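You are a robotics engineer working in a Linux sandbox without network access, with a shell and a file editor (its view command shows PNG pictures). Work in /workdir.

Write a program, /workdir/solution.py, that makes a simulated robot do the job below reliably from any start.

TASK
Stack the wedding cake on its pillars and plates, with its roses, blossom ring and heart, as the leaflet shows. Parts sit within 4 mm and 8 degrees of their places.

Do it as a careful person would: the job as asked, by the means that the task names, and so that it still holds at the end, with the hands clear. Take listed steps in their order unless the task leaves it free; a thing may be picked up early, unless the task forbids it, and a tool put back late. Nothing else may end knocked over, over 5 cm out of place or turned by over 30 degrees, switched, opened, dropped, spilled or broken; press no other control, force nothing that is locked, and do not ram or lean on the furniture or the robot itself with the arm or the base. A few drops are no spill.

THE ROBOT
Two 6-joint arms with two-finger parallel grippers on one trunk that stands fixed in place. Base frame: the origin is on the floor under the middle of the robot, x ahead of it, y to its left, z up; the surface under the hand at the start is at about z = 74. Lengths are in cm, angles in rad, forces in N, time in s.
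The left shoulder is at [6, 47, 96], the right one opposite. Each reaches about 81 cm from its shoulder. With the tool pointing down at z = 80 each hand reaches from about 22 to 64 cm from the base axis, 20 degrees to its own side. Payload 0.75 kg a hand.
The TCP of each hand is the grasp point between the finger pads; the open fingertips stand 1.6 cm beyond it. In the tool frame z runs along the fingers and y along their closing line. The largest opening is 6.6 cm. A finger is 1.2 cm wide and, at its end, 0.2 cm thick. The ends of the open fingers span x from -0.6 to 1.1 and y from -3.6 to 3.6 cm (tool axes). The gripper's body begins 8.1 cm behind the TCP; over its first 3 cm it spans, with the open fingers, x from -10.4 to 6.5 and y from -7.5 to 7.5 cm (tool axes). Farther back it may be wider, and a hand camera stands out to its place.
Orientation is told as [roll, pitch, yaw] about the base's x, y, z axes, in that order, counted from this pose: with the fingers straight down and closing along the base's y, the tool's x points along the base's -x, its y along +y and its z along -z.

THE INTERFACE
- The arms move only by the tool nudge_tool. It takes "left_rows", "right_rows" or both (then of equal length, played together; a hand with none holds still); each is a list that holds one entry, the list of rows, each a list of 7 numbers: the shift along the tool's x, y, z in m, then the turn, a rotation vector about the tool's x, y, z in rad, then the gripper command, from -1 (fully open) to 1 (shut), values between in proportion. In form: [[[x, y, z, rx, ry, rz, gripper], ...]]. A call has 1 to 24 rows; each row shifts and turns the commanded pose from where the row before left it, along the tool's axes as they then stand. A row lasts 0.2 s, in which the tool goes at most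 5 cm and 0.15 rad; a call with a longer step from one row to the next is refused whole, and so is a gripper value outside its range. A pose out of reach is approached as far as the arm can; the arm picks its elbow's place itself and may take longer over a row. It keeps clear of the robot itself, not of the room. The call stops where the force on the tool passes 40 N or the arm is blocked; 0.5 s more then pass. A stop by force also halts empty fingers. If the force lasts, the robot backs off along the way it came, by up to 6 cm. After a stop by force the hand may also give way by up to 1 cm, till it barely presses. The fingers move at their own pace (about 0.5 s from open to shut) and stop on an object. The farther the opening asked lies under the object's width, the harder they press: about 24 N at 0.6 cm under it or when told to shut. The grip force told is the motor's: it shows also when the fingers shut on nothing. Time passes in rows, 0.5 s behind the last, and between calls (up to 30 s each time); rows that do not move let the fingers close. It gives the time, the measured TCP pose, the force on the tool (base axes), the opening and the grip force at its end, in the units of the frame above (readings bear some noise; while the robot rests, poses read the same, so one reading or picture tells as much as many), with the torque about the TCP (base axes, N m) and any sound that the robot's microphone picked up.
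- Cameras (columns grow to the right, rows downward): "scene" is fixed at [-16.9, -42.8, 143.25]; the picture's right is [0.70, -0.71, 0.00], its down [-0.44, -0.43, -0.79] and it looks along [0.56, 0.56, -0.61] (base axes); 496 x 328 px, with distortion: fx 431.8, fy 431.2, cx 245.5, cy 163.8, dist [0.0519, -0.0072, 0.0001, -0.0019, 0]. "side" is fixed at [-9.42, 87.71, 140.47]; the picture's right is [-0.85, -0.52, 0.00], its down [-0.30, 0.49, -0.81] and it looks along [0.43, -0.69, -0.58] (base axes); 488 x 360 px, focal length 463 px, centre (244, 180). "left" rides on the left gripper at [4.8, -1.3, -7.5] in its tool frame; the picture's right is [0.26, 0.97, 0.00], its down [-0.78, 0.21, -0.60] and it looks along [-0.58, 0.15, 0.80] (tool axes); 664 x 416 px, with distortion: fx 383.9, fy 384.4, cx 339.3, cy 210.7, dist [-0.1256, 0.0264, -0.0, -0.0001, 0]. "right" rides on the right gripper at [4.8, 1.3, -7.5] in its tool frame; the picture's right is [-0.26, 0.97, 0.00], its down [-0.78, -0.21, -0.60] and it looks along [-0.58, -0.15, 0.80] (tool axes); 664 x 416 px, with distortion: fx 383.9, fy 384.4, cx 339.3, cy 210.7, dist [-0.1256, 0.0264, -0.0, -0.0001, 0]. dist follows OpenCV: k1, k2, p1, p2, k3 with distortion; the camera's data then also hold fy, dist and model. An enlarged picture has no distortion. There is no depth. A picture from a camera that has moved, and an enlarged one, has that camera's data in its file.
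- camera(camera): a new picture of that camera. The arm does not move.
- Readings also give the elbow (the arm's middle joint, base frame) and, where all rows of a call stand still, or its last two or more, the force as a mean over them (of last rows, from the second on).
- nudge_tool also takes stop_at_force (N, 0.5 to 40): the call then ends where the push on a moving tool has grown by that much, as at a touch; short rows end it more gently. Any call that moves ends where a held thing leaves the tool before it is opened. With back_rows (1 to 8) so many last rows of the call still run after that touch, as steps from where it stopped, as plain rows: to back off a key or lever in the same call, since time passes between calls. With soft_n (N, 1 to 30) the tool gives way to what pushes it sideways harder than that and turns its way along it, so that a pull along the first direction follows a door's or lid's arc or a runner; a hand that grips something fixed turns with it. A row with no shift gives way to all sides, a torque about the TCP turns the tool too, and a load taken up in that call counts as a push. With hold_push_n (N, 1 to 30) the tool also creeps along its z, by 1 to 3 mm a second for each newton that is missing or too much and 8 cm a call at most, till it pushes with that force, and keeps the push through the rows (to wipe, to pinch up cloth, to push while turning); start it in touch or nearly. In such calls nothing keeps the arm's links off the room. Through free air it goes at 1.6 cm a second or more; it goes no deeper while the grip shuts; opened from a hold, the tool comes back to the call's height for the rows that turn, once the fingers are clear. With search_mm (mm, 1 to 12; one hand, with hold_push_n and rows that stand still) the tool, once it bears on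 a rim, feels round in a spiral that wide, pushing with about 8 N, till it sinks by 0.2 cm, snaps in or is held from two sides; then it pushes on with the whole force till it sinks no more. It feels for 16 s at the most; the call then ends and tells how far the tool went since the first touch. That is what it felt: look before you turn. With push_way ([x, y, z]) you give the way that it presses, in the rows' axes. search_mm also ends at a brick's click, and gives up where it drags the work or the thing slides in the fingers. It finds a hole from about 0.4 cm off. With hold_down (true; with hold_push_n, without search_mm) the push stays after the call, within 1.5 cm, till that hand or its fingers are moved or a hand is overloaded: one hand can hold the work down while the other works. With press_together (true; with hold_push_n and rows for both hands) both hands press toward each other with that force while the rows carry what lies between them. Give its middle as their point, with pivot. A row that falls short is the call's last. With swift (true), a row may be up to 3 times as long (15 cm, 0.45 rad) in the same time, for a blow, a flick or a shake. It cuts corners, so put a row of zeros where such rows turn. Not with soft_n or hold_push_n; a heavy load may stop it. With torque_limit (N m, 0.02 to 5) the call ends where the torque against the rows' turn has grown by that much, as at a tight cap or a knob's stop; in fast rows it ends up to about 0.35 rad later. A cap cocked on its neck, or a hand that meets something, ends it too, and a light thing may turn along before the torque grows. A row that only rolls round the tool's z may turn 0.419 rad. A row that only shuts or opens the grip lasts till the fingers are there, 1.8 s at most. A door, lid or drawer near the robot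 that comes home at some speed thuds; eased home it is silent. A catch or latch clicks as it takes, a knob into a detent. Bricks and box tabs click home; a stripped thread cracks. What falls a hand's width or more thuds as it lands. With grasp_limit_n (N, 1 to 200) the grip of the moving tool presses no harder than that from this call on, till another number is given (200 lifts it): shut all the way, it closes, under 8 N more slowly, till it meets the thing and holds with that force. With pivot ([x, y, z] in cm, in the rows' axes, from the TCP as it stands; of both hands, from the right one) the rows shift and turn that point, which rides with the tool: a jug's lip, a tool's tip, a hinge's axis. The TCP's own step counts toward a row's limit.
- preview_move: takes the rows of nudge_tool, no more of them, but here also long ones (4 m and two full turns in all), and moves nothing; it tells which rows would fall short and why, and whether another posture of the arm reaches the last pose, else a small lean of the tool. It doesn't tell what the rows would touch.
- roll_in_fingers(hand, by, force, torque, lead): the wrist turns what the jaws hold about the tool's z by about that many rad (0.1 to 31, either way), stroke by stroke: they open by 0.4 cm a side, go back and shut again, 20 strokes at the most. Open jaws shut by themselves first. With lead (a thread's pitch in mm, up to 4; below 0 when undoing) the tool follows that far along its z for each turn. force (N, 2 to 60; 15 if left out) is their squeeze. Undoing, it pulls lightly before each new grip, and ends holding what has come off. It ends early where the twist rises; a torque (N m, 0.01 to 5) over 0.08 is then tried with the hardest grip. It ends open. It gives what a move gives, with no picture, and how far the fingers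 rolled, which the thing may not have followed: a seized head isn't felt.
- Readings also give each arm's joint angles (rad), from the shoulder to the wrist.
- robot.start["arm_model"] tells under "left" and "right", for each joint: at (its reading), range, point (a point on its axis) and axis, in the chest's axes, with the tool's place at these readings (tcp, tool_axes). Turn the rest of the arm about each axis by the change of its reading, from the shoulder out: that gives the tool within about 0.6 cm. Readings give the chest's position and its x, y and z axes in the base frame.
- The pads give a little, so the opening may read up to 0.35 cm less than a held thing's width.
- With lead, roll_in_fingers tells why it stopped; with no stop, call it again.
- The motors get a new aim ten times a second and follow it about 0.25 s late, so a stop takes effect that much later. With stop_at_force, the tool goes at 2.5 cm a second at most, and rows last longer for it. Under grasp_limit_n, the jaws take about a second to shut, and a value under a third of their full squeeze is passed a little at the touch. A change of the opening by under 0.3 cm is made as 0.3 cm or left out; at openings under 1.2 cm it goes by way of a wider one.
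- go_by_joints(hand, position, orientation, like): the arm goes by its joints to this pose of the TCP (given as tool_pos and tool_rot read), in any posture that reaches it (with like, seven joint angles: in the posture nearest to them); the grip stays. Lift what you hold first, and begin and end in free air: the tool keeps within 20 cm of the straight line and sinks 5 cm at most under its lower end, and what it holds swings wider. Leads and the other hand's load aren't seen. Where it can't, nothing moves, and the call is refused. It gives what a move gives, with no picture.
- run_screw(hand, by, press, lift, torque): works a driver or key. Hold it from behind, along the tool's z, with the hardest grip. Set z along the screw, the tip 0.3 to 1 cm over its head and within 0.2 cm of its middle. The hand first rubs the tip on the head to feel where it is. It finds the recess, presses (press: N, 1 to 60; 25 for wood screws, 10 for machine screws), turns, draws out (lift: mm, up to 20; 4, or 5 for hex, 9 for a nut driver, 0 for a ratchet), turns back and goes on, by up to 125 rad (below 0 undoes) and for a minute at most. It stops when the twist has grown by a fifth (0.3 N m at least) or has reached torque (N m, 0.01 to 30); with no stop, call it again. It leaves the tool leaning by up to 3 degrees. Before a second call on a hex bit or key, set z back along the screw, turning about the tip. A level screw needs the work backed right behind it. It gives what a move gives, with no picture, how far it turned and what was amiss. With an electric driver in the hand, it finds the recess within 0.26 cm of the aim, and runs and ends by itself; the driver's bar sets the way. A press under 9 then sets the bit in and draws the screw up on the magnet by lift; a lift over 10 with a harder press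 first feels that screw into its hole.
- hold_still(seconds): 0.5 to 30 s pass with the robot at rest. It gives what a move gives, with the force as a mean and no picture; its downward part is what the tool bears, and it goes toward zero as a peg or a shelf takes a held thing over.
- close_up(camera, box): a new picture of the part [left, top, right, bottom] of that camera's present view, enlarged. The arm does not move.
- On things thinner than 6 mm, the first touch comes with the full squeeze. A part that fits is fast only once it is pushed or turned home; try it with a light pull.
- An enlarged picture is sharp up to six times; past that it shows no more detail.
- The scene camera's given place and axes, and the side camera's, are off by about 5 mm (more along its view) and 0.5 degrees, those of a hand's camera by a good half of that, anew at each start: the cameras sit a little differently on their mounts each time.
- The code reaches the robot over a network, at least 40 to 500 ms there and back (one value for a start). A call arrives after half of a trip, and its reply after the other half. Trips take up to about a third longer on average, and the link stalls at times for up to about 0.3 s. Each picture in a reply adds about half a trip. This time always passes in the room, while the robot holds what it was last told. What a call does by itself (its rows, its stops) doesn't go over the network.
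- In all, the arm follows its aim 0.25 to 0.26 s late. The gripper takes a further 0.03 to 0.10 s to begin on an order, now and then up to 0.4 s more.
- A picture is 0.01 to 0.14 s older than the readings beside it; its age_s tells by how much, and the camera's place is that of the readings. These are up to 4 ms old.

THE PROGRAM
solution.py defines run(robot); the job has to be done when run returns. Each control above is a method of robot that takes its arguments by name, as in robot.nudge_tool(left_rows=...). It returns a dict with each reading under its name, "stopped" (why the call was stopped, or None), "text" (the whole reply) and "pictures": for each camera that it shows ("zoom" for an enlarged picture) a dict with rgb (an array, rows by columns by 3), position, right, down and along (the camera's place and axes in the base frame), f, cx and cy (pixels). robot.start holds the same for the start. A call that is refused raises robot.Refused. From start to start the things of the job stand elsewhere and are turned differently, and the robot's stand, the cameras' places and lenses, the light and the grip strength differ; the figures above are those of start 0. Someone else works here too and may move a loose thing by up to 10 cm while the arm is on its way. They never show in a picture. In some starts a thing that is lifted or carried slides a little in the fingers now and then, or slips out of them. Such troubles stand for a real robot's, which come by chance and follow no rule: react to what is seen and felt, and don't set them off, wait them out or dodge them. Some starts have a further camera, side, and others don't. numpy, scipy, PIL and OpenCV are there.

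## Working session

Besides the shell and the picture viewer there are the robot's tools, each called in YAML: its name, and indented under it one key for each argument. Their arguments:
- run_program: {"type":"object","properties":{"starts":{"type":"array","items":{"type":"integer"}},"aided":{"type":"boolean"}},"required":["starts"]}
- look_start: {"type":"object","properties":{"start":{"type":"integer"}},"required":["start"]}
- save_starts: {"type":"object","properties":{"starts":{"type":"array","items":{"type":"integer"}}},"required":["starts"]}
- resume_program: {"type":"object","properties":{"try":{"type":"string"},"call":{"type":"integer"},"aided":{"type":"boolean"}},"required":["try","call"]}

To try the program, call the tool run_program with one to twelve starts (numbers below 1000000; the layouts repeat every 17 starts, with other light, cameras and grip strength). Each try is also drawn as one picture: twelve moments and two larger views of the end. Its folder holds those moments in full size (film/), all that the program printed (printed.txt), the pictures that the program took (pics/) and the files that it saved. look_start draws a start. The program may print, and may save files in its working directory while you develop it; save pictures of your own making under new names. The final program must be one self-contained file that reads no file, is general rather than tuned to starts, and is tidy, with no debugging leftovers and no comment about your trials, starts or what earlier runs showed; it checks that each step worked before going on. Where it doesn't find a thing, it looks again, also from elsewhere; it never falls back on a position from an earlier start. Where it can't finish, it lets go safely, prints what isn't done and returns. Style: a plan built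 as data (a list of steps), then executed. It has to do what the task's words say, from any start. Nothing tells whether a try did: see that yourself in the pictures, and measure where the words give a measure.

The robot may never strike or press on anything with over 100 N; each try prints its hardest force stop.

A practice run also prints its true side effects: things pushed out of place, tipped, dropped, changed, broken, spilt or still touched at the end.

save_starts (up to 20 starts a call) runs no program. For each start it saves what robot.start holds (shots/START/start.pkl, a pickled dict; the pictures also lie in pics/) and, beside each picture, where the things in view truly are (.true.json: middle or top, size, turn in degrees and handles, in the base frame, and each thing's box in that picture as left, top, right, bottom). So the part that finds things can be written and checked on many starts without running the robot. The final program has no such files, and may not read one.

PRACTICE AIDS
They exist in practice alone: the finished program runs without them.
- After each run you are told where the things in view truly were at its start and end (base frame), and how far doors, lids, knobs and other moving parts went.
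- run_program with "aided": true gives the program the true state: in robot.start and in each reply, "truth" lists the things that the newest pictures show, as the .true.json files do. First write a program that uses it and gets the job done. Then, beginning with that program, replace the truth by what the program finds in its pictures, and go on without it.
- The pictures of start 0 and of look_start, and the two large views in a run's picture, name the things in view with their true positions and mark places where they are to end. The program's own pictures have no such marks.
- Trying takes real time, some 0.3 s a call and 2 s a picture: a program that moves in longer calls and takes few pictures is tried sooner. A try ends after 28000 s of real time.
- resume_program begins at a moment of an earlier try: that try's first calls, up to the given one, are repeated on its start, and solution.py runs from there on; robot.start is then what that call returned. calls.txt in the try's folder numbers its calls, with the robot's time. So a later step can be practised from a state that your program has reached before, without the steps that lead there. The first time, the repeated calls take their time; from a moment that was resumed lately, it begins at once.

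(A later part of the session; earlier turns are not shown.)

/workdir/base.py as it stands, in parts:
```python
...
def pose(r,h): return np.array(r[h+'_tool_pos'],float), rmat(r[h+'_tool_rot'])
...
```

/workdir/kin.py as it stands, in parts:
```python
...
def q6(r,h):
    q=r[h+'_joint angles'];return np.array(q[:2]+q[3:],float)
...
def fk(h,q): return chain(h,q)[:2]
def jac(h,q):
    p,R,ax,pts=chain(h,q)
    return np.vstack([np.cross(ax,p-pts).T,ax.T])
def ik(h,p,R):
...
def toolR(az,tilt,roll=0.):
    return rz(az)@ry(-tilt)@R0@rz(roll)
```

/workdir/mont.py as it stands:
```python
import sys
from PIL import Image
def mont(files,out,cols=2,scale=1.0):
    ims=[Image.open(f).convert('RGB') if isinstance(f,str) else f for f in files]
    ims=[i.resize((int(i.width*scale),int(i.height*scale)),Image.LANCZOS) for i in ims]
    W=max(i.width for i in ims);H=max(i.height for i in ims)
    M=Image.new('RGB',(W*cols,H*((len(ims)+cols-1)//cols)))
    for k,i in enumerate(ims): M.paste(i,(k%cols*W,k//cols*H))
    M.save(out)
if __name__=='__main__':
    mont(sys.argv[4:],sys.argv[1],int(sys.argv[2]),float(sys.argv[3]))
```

```bash
cd /workdir; cat > plot.py <<'E'
import numpy as np,cv2
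def plot(series,w=330,h=300,title=''):
    im=np.full((h,w,3),255,np.uint8)
    X=np.concatenate([s[0] for s in series]);Y=np.concatenate([s[1] for s in series])
    x0,x1,y0,y1=X.min(),X.max(),Y.min(),Y.max()
    for k,(x,y) in enumerate(series):
        P=np.c_[10+(x-x0)/(x1-x0+1e-9)*(w-20),h-10-(y-y0)/(y1-y0+1e-9)*(h-35)].astype(np.int32)
        c=[(200,0,0),(0,0,200),(0,150,0),(150,0,150)][k%4]
        cv2.polylines(im,[P],False,c,1,cv2.LINE_AA)
        for p in P: cv2.circle(im,tuple(map(int,p)),2,c,-1)
    cv2.putText(im,f'{title} x{x0:.2f}..{x1:.2f} y{y0:.2f}..{y1:.2f}',(3,14),0,0.42,(0,0,0),1,cv2.LINE_AA)
    return im
E
python3 - <<'E'
import pickle,numpy as np,cv2
from plot import *
np.set_printoptions(precision=2,suppress=True,linewidth=200)
O=pickle.load(open('runs/010_start0/fr.pkl','rb'));rows=[]
for h in('left','right'):
    o=[x for x in O if x[0]==h];c=np.degrees([x[2] for x in o]);m=np.degrees([x[3] for x in o])
    rows.append(np.hstack([plot([(c[:41,j],m[:41,j]),(c[40:57,j],m[40:57,j])],title=f'{h[0]}{j}') for j in range(6)]))
    for i in range(52,66): print(round(o[i][1],1),c[i],m[i],o[i][4])
cv2.imwrite('view/a.png',np.vstack(rows))
E
```

```text
56.5 [ 0.6  1.7 -1.2  1.   1.   1. ] [ 0.55  1.05 -0.61  0.48  0.86  1.35] [-9.3, 9.5, -0.4]
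57.5 [-0.  0.  0. -0.  0. -0.] [ 0.35  1.08 -0.24 -0.25  0.2   0.58] [7.9, -10.1, -2.3]
58.5 [-0.  0.  0. -0.  0. -0.] [ 0.3   1.07 -0.25 -0.35  0.21  0.51] [5.4, -6.1, -4.4]
59.5 [-0.  0.  0. -0.  0. -0.] [ 0.29  1.05 -0.24 -0.34  0.23  0.49] [5.5, -5.1, -4.8]
60.5 [-0.  0.  0. -0.  0. -0.] [ 0.28  1.03 -0.22 -0.33  0.22  0.48] [5.7, -5.0, -3.9]
61.5 [ 0.6  1.7 -1.2  1.   1.   1. ] [ 0.56  1.07 -0.93  0.1   1.17  1.51] [-9.3, 9.1, -0.2]
63.3 [ 0.6  1.7 -1.2  1.   1.   1. ] [ 0.64  1.1  -0.99  0.06  1.19  1.61] [-7.4, 8.8, 0.0]
67.1 [ 0.6  1.7 -1.2  1.   1.   1. ] [ 0.61  1.2  -1.16  0.07  1.21  1.58] [-6.0, 5.9, 0.6]
73.8 [-0.6 -1.7  1.2 -1.  -1.  -1. ] [-0.31 -0.25  0.8  -1.3  -0.34 -0.29] [9.7, -10.4, -3.3]
75.6 [-0.6 -1.7  1.2 -1.  -1.  -1. ] [-0.42 -0.45  1.01 -1.37 -0.52 -0.54] [9.3, -9.7, -3.2]
79.3 [-0.6 -1.7  1.2 -1.  -1.  -1. ] [-0.44 -0.53  1.05 -1.35 -0.49 -0.57] [7.7, -8.2, -3.5]
86.1 [ 0.6  1.7 -1.2  1.   1.   1. ] [ 0.38  0.76 -0.43  0.66  0.69  0.78] [-8.0, 10.2, 0.2]
87.9 [ 0.6  1.7 -1.2  1.   1.   1. ] [ 0.43  0.86 -0.45  0.75  0.65  0.87] [-7.1, 7.9, 0.9]
91.6 [ 0.6  1.7 -1.2  1.   1.   1. ] [ 0.47  0.94 -0.63  0.72  0.71  0.93] [-5.8, 7.0, 1.8]
196.3 [ 0.6  1.7 -1.2  1.   1.   1. ] [ 0.56  0.9  -0.76  0.3   1.03  1.39] [-11.0, -21.4, 0.6]
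197.2 [ 0.  0.  0.  0.  0. -0.] [ 0.07  0.96 -0.61 -0.29  0.58  0.34] [6.9, 16.4, -0.4]
198.2 [ 0.  0.  0.  0.  0. -0.] [ 0.05  0.93 -0.55 -0.27  0.55  0.31] [5.4, 13.1, -0.9]
199.2 [ 0.  0.  0.  0.  0. -0.] [ 0.03  0.92 -0.53 -0.25  0.54  0.29] [6.3, 12.3, -1.5]
200.2 [ 0.  0.  0.  0.  0. -0.] [ 0.03  0.9  -0.49 -0.24  0.52  0.28] [5.2, 10.7, -0.5]
201.2 [ 0.6  1.7 -1.2  1.   1.   1. ] [ 0.38  0.82 -0.7   0.29  1.05  1.12] [-6.9, -14.3, 2.9]
203.0 [ 0.6  1.7 -1.2  1.   1.   1. ] [ 0.38  0.88 -0.75  0.43  1.05  1.05] [-6.4, -12.1, 1.5]
206.7 [ 0.6  1.7 -1.2  1.   1.   1. ] [ 0.43  1.03 -0.99  0.39  1.13  1.13] [-5.4, -12.1, 1.8]
213.7 [-0.6 -1.7  1.2 -1.  -1.  -1. ] [-0.49  0.23  0.68 -1.   -0.39 -0.78] [13.3, 25.3, -3.2]
215.5 [-0.6 -1.7  1.2 -1.  -1.  -1. ] [-0.48  0.14  0.74 -1.15 -0.37 -0.7 ] [12.3, 22.6, -3.9]
219.4 [-0.6 -1.7  1.2 -1.  -1.  -1. ] [-0.49  0.03  0.77 -1.22 -0.4  -0.74] [6.7, 14.7, -3.6]
226.3 [ 0.6  1.7 -1.2  1.   1.   1. ] [ 0.34  0.98 -0.81  1.13  0.98  0.21] [-12.4, -22.7, 1.0]
228.1 [ 0.6  1.7 -1.2  1.   1.   1. ] [ 0.36  1.03 -0.82  1.17  0.83  0.28] [-10.2, -19.8, 0.5]
231.9 [ 0.6  1.7 -1.2  1.   1.   1. ] [ 0.37  1.11 -1.01  1.16  0.93  0.3 ] [-7.1, -14.8, 1.6]
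```

View /workdir/view/a.png

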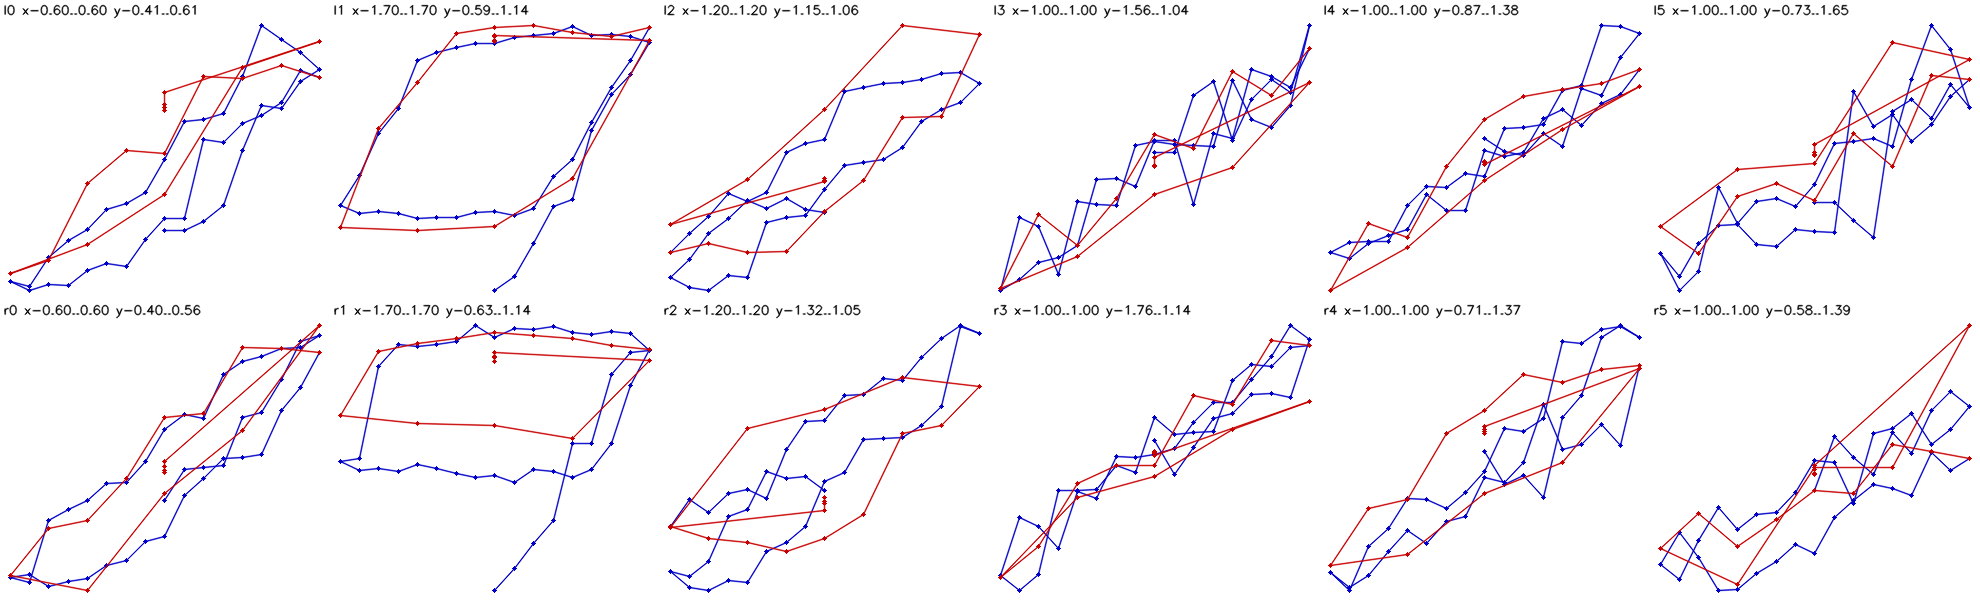

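```bash
cd /workdir; python3 - <<'E'
import pickle,numpy as np,cv2
from plot import *
from kin import *
from scipy.optimize import least_squares
np.set_printoptions(precision=2,suppress=True,linewidth=200)
O=pickle.load(open('runs/010_start0/fr.pkl','rb'));rows=[]
for h,p,R in (('left',[38,14,90],toolR(-0.8,0.4)),('right',[38,12,88],toolR(1.05,0.7))):
    q0=ik(h,np.array(p,float),R);J=jac(h,q0);print(q0)
    o=[x for x in O if x[0]==h][:57];c=np.array([x[2] for x in o]);m=np.array([x[3] for x in o])
    def sim(x):
        q=m[0].copy();out=[]
        for a in c:
            t=a+x[:6];q=np.clip(q,t-abs(x[6:]),t+abs(x[6:]));out.append(q)
        return np.array(out)
    x=least_squares(lambda x:(sim(x)-m).ravel(),np.r_[np.zeros(6),np.radians([.15,1,.4,.2,.2,.2])]).x
    print(np.degrees(x));r=m-sim(x);print('joint res',np.degrees(r.std(0)));C=r@J.T
    print('cart mm',10*C[:,:3].std(0),'deg',np.degrees(C[:,3:].std(0)))
    print(np.corrcoef(r.T))
    t=np.arange(len(r))*1.
    rows.append(np.hstack([plot([(t,C[:,j]*(10 if j<3 else 57.3))],title=f'{h[0]}{j}') for j in range(6)]))
cv2.imwrite('view/a.png',np.vstack(rows))
E
head -20 runs/010_start0/calls.txt | cut -c1-250
```

```text
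[ 0.8   0.23  1.89 -0.    0.63  0.  ]
[ 0.04  0.49 -0.08 -0.35  0.2   0.3   0.16  1.12  0.34  0.03  0.11  0.11]
joint res [0.09 0.06 0.14 0.25 0.14 0.3 ]
cart mm [0.63 0.51 0.73] deg [0.1  0.13 0.12]
[[ 1.   -0.03  0.13 -0.6  -0.03  0.77]
 [-0.03  1.   -0.31  0.2   0.28 -0.14]
 [ 0.13 -0.31  1.   -0.09 -0.78  0.11]
 [-0.6   0.2  -0.09  1.    0.12 -0.87]
 [-0.03  0.28 -0.78  0.12  1.   -0.07]
 [ 0.77 -0.14  0.11 -0.87 -0.07  1.  ]]
[ 1.08  0.8   1.08 -0.04  0.56  0.05]
[ 0.02  0.64 -0.17 -0.25  0.27  0.07  0.15  1.32  0.35 -0.04  0.19  0.3 ]
joint res [0.07 0.12 0.21 0.24 0.2  0.24]
cart mm [0.65 0.54 1.41] deg [0.18 0.14 0.12]
[[ 1.    0.48 -0.06 -0.52  0.17  0.66]
 [ 0.48  1.   -0.44 -0.3   0.32  0.18]
 [-0.06 -0.44  1.   -0.12 -0.79  0.11]
 [-0.52 -0.3  -0.12  1.    0.01 -0.72]
 [ 0.17  0.32 -0.79  0.01  1.    0.01]
 [ 0.66  0.18  0.11 -0.72  0.01  1.  ]]
1 2.3 s nudge_tool
2 3.9 s nudge_tool
3 4.9 s nudge_tool
4 5.9 s nudge_tool
5 6.9 s nudge_tool
6 7.9 s nudge_tool
7 8.9 s nudge_tool
8 9.8 s nudge_tool
9 10.9 s nudge_tool
10 11.8 s nudge_tool
11 12.9 s nudge_tool
12 13.9 s nudge_tool
13 14.9 s nudge_tool
14 15.8 s nudge_tool
15 16.8 s nudge_tool
16 17.8 s nudge_tool
17 18.8 s nudge_tool
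18 19.8 s nudge_tool
19 20.8 s nudge_tool
20 21.7 s nudge_tool
```

View /workdir/view/a.png

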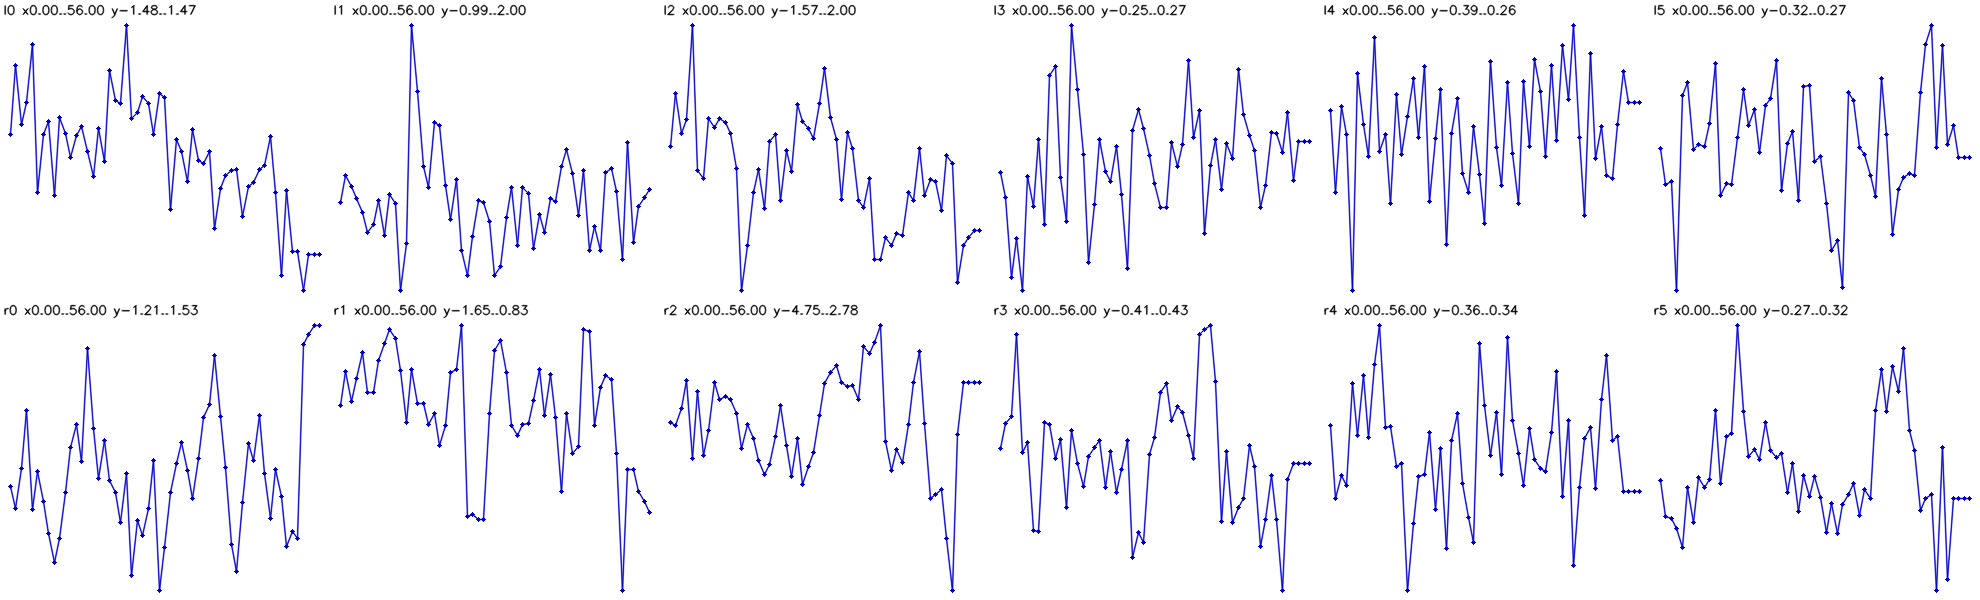

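```bash
cd /workdir; python3 - <<'E'
import pickle,numpy as np
from kin import *
from base import pose
np.set_printoptions(precision=3,suppress=True,linewidth=200)
for s in (0,1,2,3):
    L=pickle.load(open(f'runs/009_start{s}/log.pkl','rb'))
    for h in('left','right'):
        D=[]
        for l in L:
            if l['kind']=='pic' and l['h']==h:
                pic=l['pic'];Rc=np.array([pic['right'],pic['down'],pic['along']]).T;pc=pic['position']
                p,R=pose(l['r'],h);pj,Rj=fk(h,q6(l['r'],h))
                D.append(np.r_[p-pj,np.degrees(Rot.from_matrix(R@Rj.T).as_rotvec()),Rj.T@(pc-pj),Rot.from_matrix(Rj.T@Rc).as_rotvec()])
        D=np.array(D);print(s,h[0],D.mean(0),'\n     ',D.std(0))
print({k:v for k,v in pic.items() if k!='rgb'})
print(l['r'])
E
```

```text
0 l [ 0.009 -0.008 -0.015 -0.014 -0.046  0.047  4.847 -1.28  -7.377 -0.544 -0.419  1.262] 
      [0.027 0.026 0.027 0.036 0.06  0.043 0.075 0.043 0.031 0.002 0.002 0.003]
0 r [ 0.004  0.007 -0.003  0.054 -0.014 -0.038  4.793  1.23  -7.228 -0.45  -0.583  1.759] 
      [0.03  0.022 0.042 0.03  0.078 0.081 0.062 0.04  0.066 0.002 0.002 0.002]
1 l [ 0.014  0.007  0.001  0.008 -0.07   0.061  4.826 -1.28  -7.394 -0.544 -0.42   1.263] 
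      [0.019 0.026 0.019 0.057 0.045 0.059 0.063 0.043 0.049 0.002 0.002 0.003]
1 r [ 0.012  0.002 -0.005  0.037 -0.044 -0.073  4.795  1.308 -7.279 -0.448 -0.584  1.76 ] 
      [0.041 0.023 0.025 0.049 0.041 0.085 0.066 0.061 0.048 0.002 0.004 0.003]
2 l [ 0.01  -0.    -0.005  0.004 -0.03   0.041  4.825 -1.281 -7.378 -0.544 -0.419  1.264] 
      [0.027 0.023 0.037 0.035 0.06  0.056 0.048 0.035 0.044 0.001 0.002 0.002]
2 r [ 0.002  0.01  -0.022  0.039 -0.019 -0.049  4.778  1.34  -7.211 -0.449 -0.583  1.761] 
      [0.026 0.029 0.025 0.047 0.062 0.043 0.088 0.061 0.039 0.001 0.002 0.002]
3 l [ 0.013 -0.004  0.014 -0.026 -0.047  0.048  4.809 -1.258 -7.4   -0.544 -0.419  1.262] 
      [0.02  0.027 0.039 0.062 0.079 0.08  0.04  0.027 0.042 0.002 0.001 0.002]
3 r [-0.009  0.    -0.032 -0.022 -0.024 -0.03   4.851  1.358 -7.25  -0.448 -0.582  1.759] 
      [0.032 0.02  0.028 0.053 0.064 0.05  0.075 0.037 0.037 0.001 0.001 0.002]
{'position': array([ 22.22, -14.79, 102.66]), 'right': array([0.088, 0.996, 0.025]), 'down': array([ 0.712, -0.081,  0.698]), 'along': array([ 0.697, -0.044, -0.716]), 'f': 336.1, 'cx': 340.0, 'cy': 210.2, 'age_s': 0.044}
{'stopped': None, 't': 56.9, 'left_tool_pos': [32.15, 45.14, 101.67], 'left_tool_rot': [-0.016, -0.091, 0.007], 'left_force': [3.4, -0.6, 0.0], 'left_ft_torque': [0.02, -0.1, 0.05], 'left_gripper_width': 6.61, 'left_gripper_force': 0.1, 'left_joint angles': [0.065, -0.368, 0.0, 2.091, 0.009, 1.328, 0.068], 'left_elbow': [0.8, 47.31, 126.1], 'right_tool_pos': [28.26, -15.25, 96.12], 'right_tool_rot': [-0.011, -0.135, 0.168], 'right_force': [7.9, 14.0, 2.3], 'right_ft_torque': [-0.26, 0.21, -0.03], 'right_gripper_width': 6.61, 'right_gripper_force': 0.1, 'right_joint angles': [1.014, 0.089, 0.0, 1.801, -0.115, 1.171, 0.887], 'right_elbow':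 [10.48, -39.71, 125.28], "right joints allow a turn about the tool's z of": [2.094, -3.84], 'chest position': [-0.01, -0.01, 95.99], 'chest axes': [[1.0, 0.0, 0.0], [0.0, 1.0, 0.0], [0.0, 0.0, 1.0]], 'pictures': {}}
```

```bash
cd /workdir; b=runs/008_start7; python3 - <<'E'
from PIL import Image
import numpy as np
from mont import mont
b='runs/008_start7/'
ims=[Image.fromarray((255*(np.array(Image.open(b+n+'.png'))/255)**0.5).astype(np.uint8)) for n in ['grip0_6.6','grip1_6.6','own6.6','tip0_6.6','tip1_6.6','own3','tip0_2.0','tip1_2.0','own0']]
mont(ims,'view/a.png',3)
E
```

```text
(no output)
```

View /workdir/view/a.png

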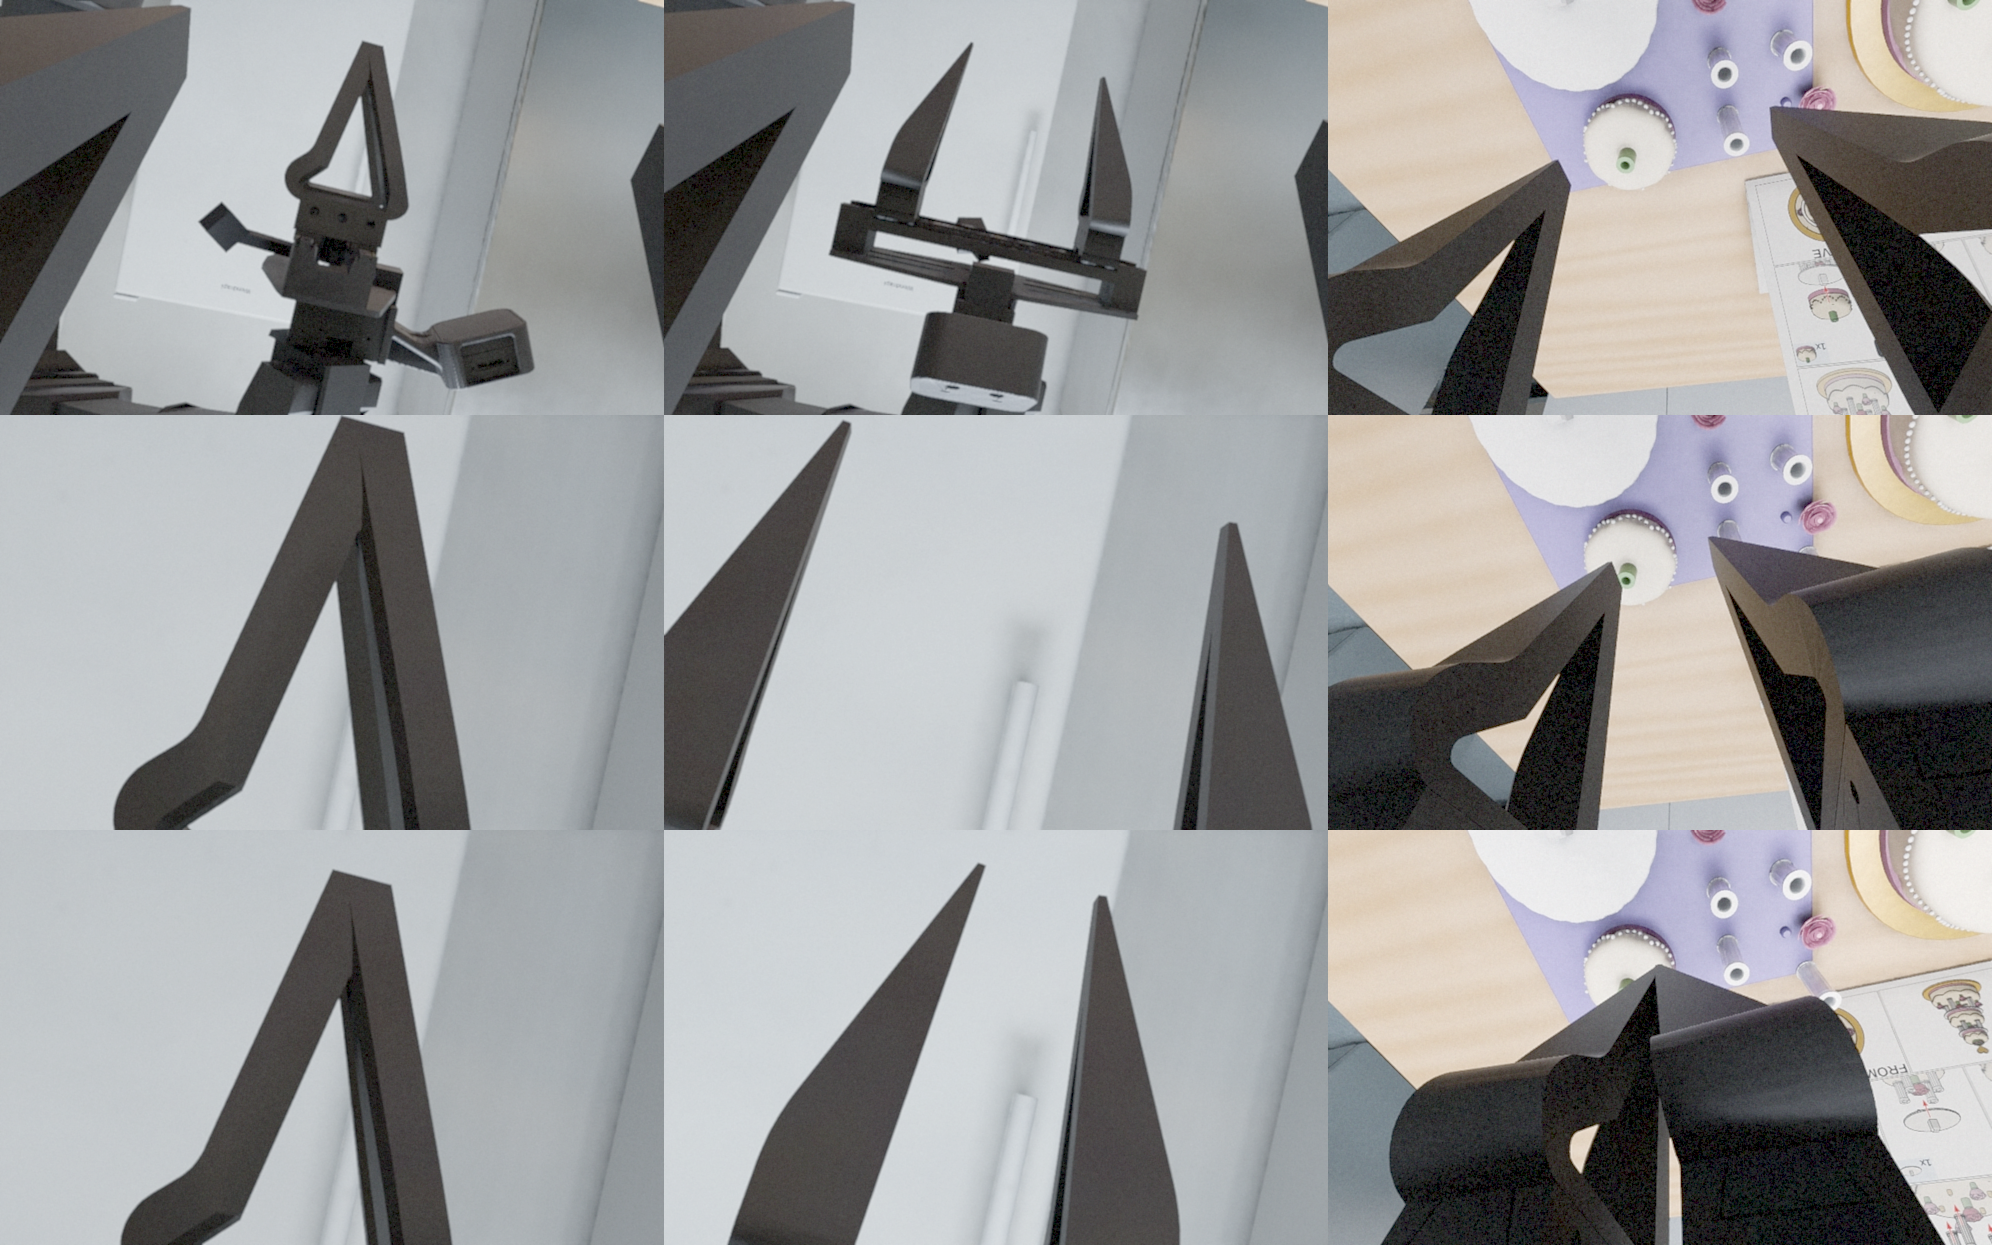

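```bash
mkdir -p /workdir/src; cd /workdir/src; cat > a_frames.py <<'E'
"""Stacks the wedding cake as its leaflet shows.

Everything is found in the hand cameras' pictures by fitting solid models to their edges. A survey
calibrates both arms on the bottom tier and finds the parts. Each part is then grasped, held over
its place, measured there by both cameras, lowered in, released and checked. Lengths are in cm.
"""
from dataclasses import dataclass

import cv2
import numpy as np
from scipy import ndimage
from scipy.spatial.transform import Rotation

HANDS = ("left", "right")
OTHER = {"left": "right", "right": "left"}
UP = np.array([0.0, 0.0, 1.0])
TABLE = 74.0
TRAY_TOP = TABLE + 0.8
WIDE_OPEN = 6.6


# ---------------------------------------------------------------- frames

def unit(v):
    return v / (np.linalg.norm(v, axis=-1, keepdims=True) + 1e-12)


def cross(a, b):
    return a[..., [1, 2, 0]] * b[..., [2, 0, 1]] - a[..., [2, 0, 1]] * b[..., [1, 2, 0]]


def about(axis, angle):
    """Rotation matrices about the x, y or z axis (0, 1, 2)."""
    c, s = np.cos(angle), np.sin(angle)
    i, j = (axis + 1) % 3, (axis + 2) % 3
    turn = np.zeros(np.shape(angle) + (3, 3))
    turn[..., axis, axis] = 1
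    turn[..., i, i] = turn[..., j, j] = c
    turn[..., j, i], turn[..., i, j] = s, -s
    return turn


def frame(place=(0, 0, 0), turn=np.eye(3)):
    place = np.asarray(place, float)
    pose = np.zeros(np.broadcast_shapes(place.shape[:-1], turn.shape[:-2]) + (4, 4))
    pose[..., :3, :3], pose[..., :3, 3], pose[..., 3, 3] = turn, place, 1
    return pose


def standing(place, yaw=0.0):
    return frame(place, about(2, yaw))


def pointing(place, axis):
    """A frame whose z runs along the axis and whose y is level."""
    axis = unit(np.asarray(axis, float))
    return frame(place, about(2, np.arctan2(axis[1], axis[0])) @ about(1, np.arccos(np.clip(axis[2], -1, 1))))


def inverse(pose):
    back = np.swapaxes(pose[..., :3, :3], -1, -2)
    return frame(-(back @ pose[..., :3, 3:])[..., 0], back)


def carry(pose, points):
    return np.asarray(points, float) @ np.swapaxes(pose[..., :3, :3], -1, -2) + (
        pose[..., None, :3, 3] if np.ndim(points) > 1 else pose[..., :3, 3])


def shifted(pose, shift):
    moved = pose.copy()
    moved[..., :3, 3] += shift
    return moved


def twisted(pose, twist):
    """Shifts a pose by twist[:3] and turns it about its own origin by twist[3:]."""
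    return frame(pose[:3, 3] + twist[:3], cv2.Rodrigues(np.array(twist[3:], float))[0] @ pose[:3, :3])


def twist_between(start, end):
    turn = Rotation.from_matrix(end[:3, :3] @ start[:3, :3].T).as_rotvec()
    return np.r_[end[:3, 3] - start[:3, 3], turn]


def yaw_of(pose):
    return np.arctan2(pose[1, 0] - pose[0, 1], pose[0, 0] + pose[1, 1])


def lean_of(pose):
    return np.arccos(np.clip(pose[2, 2], -1, 1))


def wrapped(angle, period=2 * np.pi):
    return (angle + period / 2) % period - period / 2


def circle(radius, count, phase=0.0):
    angles = phase + 2 * np.pi * np.arange(count) / count
    return radius * np.c_[np.cos(angles), np.sin(angles)]


# ---------------------------------------------------------------- kinematics

SHOULDER = {"left": np.array([6.0, 47.0, 96.0]), "right": np.array([6.0, -47.0, 96.0])}
SIDE = {"left": 1, "right": -1}
UPPER_ARM, FOREARM, WRIST_TO_TCP = np.array([5.955, 0.0, 30.0]), 30.0, 19.97
JOINT_LOW = np.array([-3.054, -1.815, 0.035, -3.054, -1.833, -3.054])
JOINT_HIGH = np.array([3.054, 1.222, 3.107, 3.054, 2.199, 3.054])
FLANGE_TO_TOOL = np.array([[0, 0, 1.0], [0, 1, 0], [-1, 0, 0]])
FINGERS_DOWN = np.diag([-1.0, 1.0, -1.0])


def chain(hand, q):
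    """The tool's pose, and each joint's axis and a point on it."""
    sign = -SIDE[hand]
    waist = about(2, sign * q[0])
    upper = waist @ about(1, q[1])
    fore = upper @ about(1, q[2] - np.pi / 2)
    rolled = fore @ about(0, sign * q[3])
    bent = rolled @ about(1, q[4])
    elbow = SHOULDER[hand] + upper @ UPPER_ARM
    wrist = elbow + fore[:, 0] * FOREARM
    tool = frame(wrist + bent[:, 0] * WRIST_TO_TCP, bent @ about(0, sign * q[5]) @ FLANGE_TO_TOOL)
    axes = np.array([sign * UP, waist[:, 1], waist[:, 1], sign * fore[:, 0], rolled[:, 1], sign * bent[:, 0]])
    return tool, axes, np.array([SHOULDER[hand], SHOULDER[hand], elbow, wrist, wrist, wrist])


def joints_for(hand, tool):
    """Elbow-up joint angles for tool poses; NaN where they are out of reach."""
    sign = -SIDE[hand]
    wrist = tool[..., :3, 3] - tool[..., :3, 2] * WRIST_TO_TCP - SHOULDER[hand]
    waist, radius = np.arctan2(wrist[..., 1], wrist[..., 0]), np.hypot(wrist[..., 0], wrist[..., 1])
    upper, kink = np.linalg.norm(UPPER_ARM), np.arctan2(UPPER_ARM[0], UPPER_ARM[2])
    cosine = ((wrist ** 2).sum(-1) - upper ** 2 - FOREARM ** 2) / (2 * upper * FOREARM)
    bend = np.arccos(np.where(abs(cosine) <= 1, cosine, np.nan))
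    shoulder = (np.arctan2(radius, wrist[..., 2]) - kink
                - np.arctan2(FOREARM * np.sin(bend), upper + FOREARM * np.cos(bend)))
    fore = about(2, waist) @ about(1, shoulder + bend + kink - np.pi / 2)
    rest = np.swapaxes(fore, -1, -2) @ tool[..., :3, :3] @ FLANGE_TO_TOOL.T
    return np.stack([sign * waist, shoulder, bend + kink,
                     sign * np.arctan2(rest[..., 1, 0], -rest[..., 2, 0]),
                     np.arccos(np.clip(rest[..., 0, 0], -1, 1)),
                     sign * np.arctan2(rest[..., 0, 1], rest[..., 0, 2])], -1)


def tool_turn(heading, tilt, roll=0.0):
    """Fingers tilted from straight down toward the heading; at roll 0 the camera is underneath."""
    return about(2, heading) @ about(1, -np.asarray(tilt)) @ FINGERS_DOWN @ about(2, roll)


def read_pose(reply, hand):
    return frame(reply[hand + "_tool_pos"],
                 Rotation.from_euler("xyz", reply[hand + "_tool_rot"]).as_matrix() @ FINGERS_DOWN)


def camera_pose(picture):
    axes = np.array([picture["right"], picture["down"], picture["along"]], float).T
    return frame(picture["position"], Rotation.from_matrix(axes).as_matrix())


class Calibration:
    """Where an arm's tool and camera truly are: joint offsets, sag under gravity and the camera's seat."""

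    SPREAD = np.r_[[0.02] * 3, [0.04] * 3, 0.0005, 0.001, 0.02, 0.02, [0.3] * 3, [0.008] * 3]

    def __init__(self, hand, mount):
        self.hand, self.given_mount = hand, mount
        self.values = np.zeros(16)
        self.info = np.diag(self.SPREAD ** -2.0)

    def loads(self, q):
        tool, axes, points = chain(self.hand, q)
        masses = ((0.8, (points[1] + points[2]) / 2, 2), (0.9, (points[2] + points[3]) / 2, 3),
                  (1.0, points[3] + 8 * tool[:3, 2] - tool[:3, 0], 6))
        torque = np.zeros(6)
        for mass, centre, carriers in masses:
            torque[:carriers] += (cross(centre - points, -0.0981 * mass * UP) * axes).sum(1)[:carriers]
        return np.diag(torque)[:, 1:5]

    def offsets(self, q):
        return self.values[:6] + self.loads(q) @ self.values[6:10]

    def tool(self, q):
        return chain(self.hand, q + self.offsets(q))[0]

    def joints(self, tool):
        """The joint readings at which the tool truly has this pose."""
        q = joints_for(self.hand, tool)
        return q - self.offsets(q - self.values[:6])

    def mount(self):
        return twisted(self.given_mount, self.values[10:])

    def sensitivity(self, q):
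        """How the values move the tool, and the camera besides, as twists about the TCP."""
        tool, axes, points = chain(self.hand, q + self.offsets(q))
        by_joint = np.vstack([cross(axes, tool[:3, 3] - points).T, axes.T])
        turn = tool[:3, :3]
        seat = np.zeros((6, 16))
        seat[:3, 10:13] = seat[3:, 13:] = turn
        seat[:3, 13:] = cross(turn @ self.mount()[:3, 3], turn.T).T
        return np.hstack([by_joint, by_joint @ self.loads(q), np.zeros((6, 6))]), seat

    def error(self):
        return self.values

    def update(self, step):
        self.values = self.values + step

E
cat > b_solids.py <<'E'

# ---------------------------------------------------------------- solid models

PAINTS = ("white", "green", "gold", "pink", "red", "purple", "dark")


class Solid:
    """A convex body lofted through rings of points, which run anticlockwise and upward."""

    def __init__(self, rings, paint, weight=1.0, creases=None, step=0.2):
        rings = np.asarray(rings, float)
        self.rings, self.paint, self.weight = rings, paint, weight
        ahead = np.roll(rings, -1, 1)
        sides = unit(cross(ahead[1:] - rings[:-1], rings[1:] - ahead[:-1]))
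        caps = unit(cross(rings[[0, -1]], ahead[[0, -1]]).sum(1)) * [[-1], [1]]
        count = rings.shape[1]
        levels = np.concatenate([np.tile(caps[0], (1, count, 1)), sides, np.tile(caps[1], (1, count, 1))])
        corners = rings.reshape(-1, 3)
        self.normals = np.vstack([sides.reshape(-1, 3), caps])
        self.offsets = (corners @ self.normals.T).max(0)
        self.centre = (corners.min(0) + corners.max(0)) / 2
        self.radius = np.linalg.norm(corners - self.centre, axis=1).max()
        start, end, one, two = (np.concatenate([a.reshape(-1, 3), b.reshape(-1, 3)]) for a, b in (
            (rings, rings[:-1]), (ahead, rings[1:]), (levels[:-1], np.roll(sides, 1, 1)), (levels[1:], sides)))
        sharp = (one * two).sum(1) < 0.6
        if creases is not None:
            sharp[:len(corners)] = np.repeat([ring in creases for ring in range(len(rings))], count)
        self.edges = edge_samples(start, end, one, two, sharp, paint, weight, step)

    def hides(self, eye, points, margin):
        """Whether the solid, grown by the margin, lies between the eye and each point."""
        at_eye = self.normals @ eye - self.offsets - margin
        slope = (points - eye) @ self.normals.T
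        meet = -at_eye / np.where(abs(slope) < 1e-9, 1e-9, slope)
        entering = slope < -1e-9
        return np.where(entering, meet, 0).max(1).clip(0) < np.where(entering, 1, meet).min(1).clip(None, 1)


def edge_samples(start, end, one, two, sharp, paint, weight, step):
    """Rows of: point, direction, the two faces' normals, sharpness, paint and weight."""
    length = np.linalg.norm(end - start, axis=1)
    counts = np.ceil(length / step - 0.13).clip(1).astype(int)
    edge = np.repeat(np.arange(len(start)), counts)
    share = (np.arange(len(edge)) - (np.cumsum(counts) - counts)[edge] + 0.5) / counts[edge]
    return np.c_[start[edge] + share[:, None] * (end - start)[edge], unit(end - start)[edge], one[edge], two[edge],
                 sharp[edge], np.full(len(edge), PAINTS.index(paint)), weight * (length / counts)[edge].clip(0, 0.4)]


def ring_at(outline, z):
    return np.c_[outline, np.full(len(outline), z)]


def lathe(profile, paint, at=(0, 0), count=20, **options):
    return Solid([ring_at(circle(radius, count) + at, z) for radius, z in profile], paint, **options)


def oblong(x0, x1, y0, y1):
    return np.array([[x0, y0], [x1, y0], [x1, y1], [x0, y1]], float)


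def block(x0, x1, y0, y1, z0, z1, paint, **options):
    return Solid([ring_at(oblong(x0, x1, y0, y1), z) for z in (z0, z1)], paint, **options)


def mark(outline, z, facing, paint, weight=1.0):
    """The rim of a hole in a level face that looks up (facing 1) or down (-1)."""
    ring = ring_at(outline, z)
    normal = np.tile(facing * UP, (len(ring), 1))
    return edge_samples(ring, np.roll(ring, -1, 0), normal, normal, np.ones(len(ring)), paint, weight, 0.2)


class Shape:
    def __init__(self, solids, marks=()):
        self.solids = solids
        edges = np.vstack([solid.edges for solid in solids] + list(marks))
        self.edges = edges[edges[:, 14] > 0]
        self.centres = np.array([solid.centre for solid in solids])
        self.radii = np.array([solid.radius for solid in solids])
        self.corners = np.vstack([solid.rings.reshape(-1, 3) for solid in solids])
        self.centre = (self.corners.min(0) + self.corners.max(0)) / 2
        self.radius = np.linalg.norm(self.corners - self.centre, axis=1).max()

    def hides(self, eye, points, margin):
        rays, towards = points - eye, self.centres - eye
        lengths = np.linalg.norm(rays, axis=1)[:, None]
        along = rays @ towards.T / lengths
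        grown = self.radii + abs(margin)
        close = ((towards ** 2).sum(1) - along ** 2 < grown ** 2) & (along - grown < lengths) & (along > -grown)
        hidden = np.zeros(len(points), bool)
        for index in np.flatnonzero(close.any(0)):
            some = np.flatnonzero(close[:, index] & ~hidden)
            hidden[some] = self.solids[index].hides(eye, points[some], margin)
        return hidden

E
cat > /workdir/geo.py <<'E'
from core import *
G=dict(
 board_r=11.2,board_z=0.5,b_rib_r=9.2,b_rib_z=1.8,b_r=9.0,b_top=6.4,b_round=0.5,
 sock_r=0.72,sock_hole=0.35,b_sock=8.3,cup_R=7.2,cup_r=0.66,cup_hole=0.35,cup_z=7.7,
 b_peg_R=5.2,peg_r=0.42,peg_tip=0.25,peg_h=1.2,peg_taper=0.45,
 m_rib_r=6.1,m_rib_z=1.1,m_r=5.9,m_top=4.5,m_sock=6.4,m_peg_R=3.6,sq=0.8,
 t_rib_r=4.1,t_rib_z=1.0,t_r=3.9,t_top=3.9,t_sock=5.8,
 fl_r=0.9,fl_h=0.28,sh_r=0.8,p_hole=0.52,long=6.2,short=4.6,
 lp_r=7.15,sp_r=5.3,foot_h=0.7,foot_r=0.4,foot_tip=0.22,foot_taper=0.35,pl_t=0.4,post=0.67,post_top=3.4,post_tip=0.45,post_ch=0.4,
 stem_r=0.22,stem_tip=0.09,stem_taper=0.4,stem=1.1,cal_r=0.68,cal_h=0.3,
 pk_r0=0.7,pk_r1=1.1,pk_r2=1.3,pk_z1=1.9,pk_z2=2.65,pk_top=3.1,
 rd_cal=0.72,rd_r0=0.8,rd_r1=1.35,rd_r2=1.6,rd_z1=2.0,rd_z2=3.05,rd_top=3.6,
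 ring_r=1.87,ring_hole=0.92,ring_h=1.2,
 h_col=0.68,h_colh=0.25,h_t=0.27,h_z0=1.5,h_cx=0.95,h_cz=4.3,h_R=1.15,
 f_tx0=-0.2,f_tx1=0.75,f_ty0=0.0,f_ty1=0.2,f_tz=1.6,f_bx0=-2.1,f_bx1=2.1,f_by0=0.35,f_by1=2.2,f_bx2=2.1,f_bx3=-2.1,
 trayL_x=12.,trayL_y=12.,trayR_x=12.,trayR_y=14.,
)
def shapes(g):
    g=type('g',(),g);S={}
    def socket(r,z0,z1,at=(0,0),hole=g.sock_hole): return lathe([(r,z0),(r,z1)],'green',at),mark(circle(hole,16)+at,z1,1,'green')
    def pegs(R,z): return [lathe([(g.peg_r,z),(g.peg_r,z+g.peg_h-g.peg_taper),(g.peg_tip,z+g.peg_h)],'gold',at,16,creases=[0]) for at in circle(R,4,np.pi/4)]
    def body(rr,rz,r,z0,top,n):
        k=g.b_round
        return [lathe([(rr,z0),(rr,rz)],'pink',count=n,weight=0.3,step=0.6),lathe([(r,rz),(r,top-k),(r-0.08*k,top-0.6*k),(r-0.3*k,top-0.3*k),(r-0.6*k,top-0.08*k),(r-k,top)],'white',count=n,weight=0.15,creases=[],step=0.6)]
    s=[socket(g.sock_r,g.b_top,g.b_sock)]+[socket(g.cup_r,g.b_top,g.cup_z,at,g.cup_hole) for at in circle(g.cup_R,4)]
    S['bottom']=Shape([a for a,b in s]+pegs(g.b_peg_R,g.b_top)+body(g.b_rib_r,g.b_rib_z,g.b_r,g.board_z,g.b_top,40)+[lathe([(g.board_r,0),(g.board_r,g.board_z)],'gold',count=48,weight=0.3,step=0.8)],[b for a,b in s])
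    a,b=socket(g.sock_r,g.m_top,g.m_sock);sq=mark(oblong(-g.sq,g.sq,-g.sq,g.sq),0,-1,'white',3)
    S['middle']=Shape([a]+pegs(g.m_peg_R,g.m_top)+body(g.m_rib_r,g.m_rib_z,g.m_r,0,g.m_top,36),[b,sq])
    a,b=socket(g.sock_r,g.t_top,g.t_sock)
    S['top']=Shape([a]+body(g.t_rib_r,g.t_rib_z,g.t_r,0,g.t_top,32),[b,sq])
    for n,L in(('long',g.long),('short',g.short)):
        S[n]=Shape([lathe([(g.fl_r,0),(g.fl_r,g.fl_h)],'white',creases=[0]),lathe([(g.fl_r,L-g.fl_h),(g.fl_r,L)],'white',creases=[1]),lathe([(g.sh_r,g.fl_h),(g.sh_r,L-g.fl_h)],'white',creases=[],weight=0.5)],[mark(circle(g.p_hole,16),0,-1,'white'),mark(circle(g.p_hole,16),L,1,'white')])
    for n,r,R in(('large',g.lp_r,g.b_peg_R),('small',g.sp_r,g.m_peg_R)):
        z=g.foot_h+g.pl_t;sqr=lambda a,z:ring_at(oblong(-a,a,-a,a),z)
        S[n]=Shape([lathe([(r,g.foot_h),(r,z)],'white',count=48,weight=0.3,step=0.5),Solid([sqr(g.post,z),sqr(g.post,g.post_top-g.post_ch),sqr(g.post_tip,g.post_top)],'white')]+[lathe([(g.foot_tip,0),(g.foot_r,g.foot_taper),(g.foot_r,g.foot_h)],'white',at,16,creases=[]) for at in circle(R,4,np.pi/4)])
    stem=lambda p:lathe([(g.stem_tip,0),(g.stem_r,g.stem_taper),(g.stem_r,g.stem)],p,count=12,creases=[],weight=2,step=0.1)
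    for n,c,pr in(('pink',g.cal_r,[(g.pk_r0,g.stem+0.2),(g.pk_r1,g.pk_z1),(g.pk_r2,g.pk_z2),(0.7,g.pk_top-0.1)]),('red',g.rd_cal,[(g.rd_r0,g.stem+0.2),(g.rd_r1,g.rd_z1),(g.rd_r2,g.rd_z2),(0.85,g.rd_top-0.1)])):
        S[n]=Shape([stem('green'),lathe([(c,g.stem),(c,g.stem+g.cal_h)],'green',creases=[0]),lathe(pr,n,creases=[],weight=0.2)])
    S['ring']=Shape([lathe([(g.ring_r,0),(g.ring_r,g.ring_h)],'green',count=24,creases=[0])],[mark(circle(g.ring_hole,20),0,-1,'green'),mark(circle(g.ring_hole,20),g.ring_h,1,'green')])
    lobes=[]
    for sg in(1,-1):
        a=np.linspace(-0.75,2.6,12);o=np.vstack([[0.0,g.h_z0],np.c_[g.h_cx+g.h_R*np.cos(a),g.h_cz+g.h_R*np.sin(a)]])
        s=Solid([np.c_[sg*o[:,0],np.full(len(o),sg*y),o[:,1]] for y in(g.h_t,-g.h_t)],'gold',weight=0.6)
        s.edges=s.edges[sg*s.edges[:,0]>0.1];lobes.append(s)
    S['heart']=Shape([stem('gold'),lathe([(g.h_col,g.stem),(g.h_col,g.stem+g.h_colh)],'gold',creases=[])]+lobes)
    for n,sg in(('finger+',1),('finger-',-1)):
        tip=ring_at(oblong(g.f_tx0,g.f_tx1,g.f_ty0,g.f_ty1),g.f_tz);root=ring_at(np.array([[g.f_bx0,g.f_by0],[g.f_bx1,g.f_by0],[g.f_bx2,g.f_by1],[g.f_bx3,g.f_by1]]),-3.9)
        flip=lambda r:(np.array(r)*[1,sg,1])[:,::sg]
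        w=Solid(flip([root,tip]),'dark',step=0.15);e=w.edges;e[:,12]=0;w.edges=e[e[:,2]>-2.2]
        o=circle(1.25,12)+[2.1,-5.0]
        bulge=Solid(flip([np.c_[o[:,0],np.full(12,y),o[:,1]] for y in(2.45,0.3)]),'dark',weight=0)
        heel=Solid(flip([ring_at(oblong(-2.9,2.3,0.3,2.4),-8.1),ring_at(oblong(-2.2,2.3,0.3,2.3),-3.9)]),'dark',weight=0)
        S[n]=Shape([w,bulge,heel])
    S['hand']=Shape([block(-2.2,2.2,-7.5,7.5,-11.3,-8.1,'dark',weight=0),block(-3,3,-3,3,-22,-11.3,'dark',weight=0),block(-10.4,-5,-2.3,2.3,-12.5,-8.3,'dark',weight=0),block(2.2,6.5,-2.5,2.5,-10,-8.1,'dark',weight=0)])
    S['trayL']=Shape([block(-g.trayL_x,g.trayL_x,-g.trayL_y,g.trayL_y,0,0.8,'purple',step=0.7,creases=[1],weight=0.5)])
    S['trayR']=Shape([block(-g.trayR_x,g.trayR_x,-g.trayR_y,g.trayR_y,0,0.8,'purple',step=0.7,creases=[1],weight=0.5)])
    return S
E
```

```text
(no output)
```

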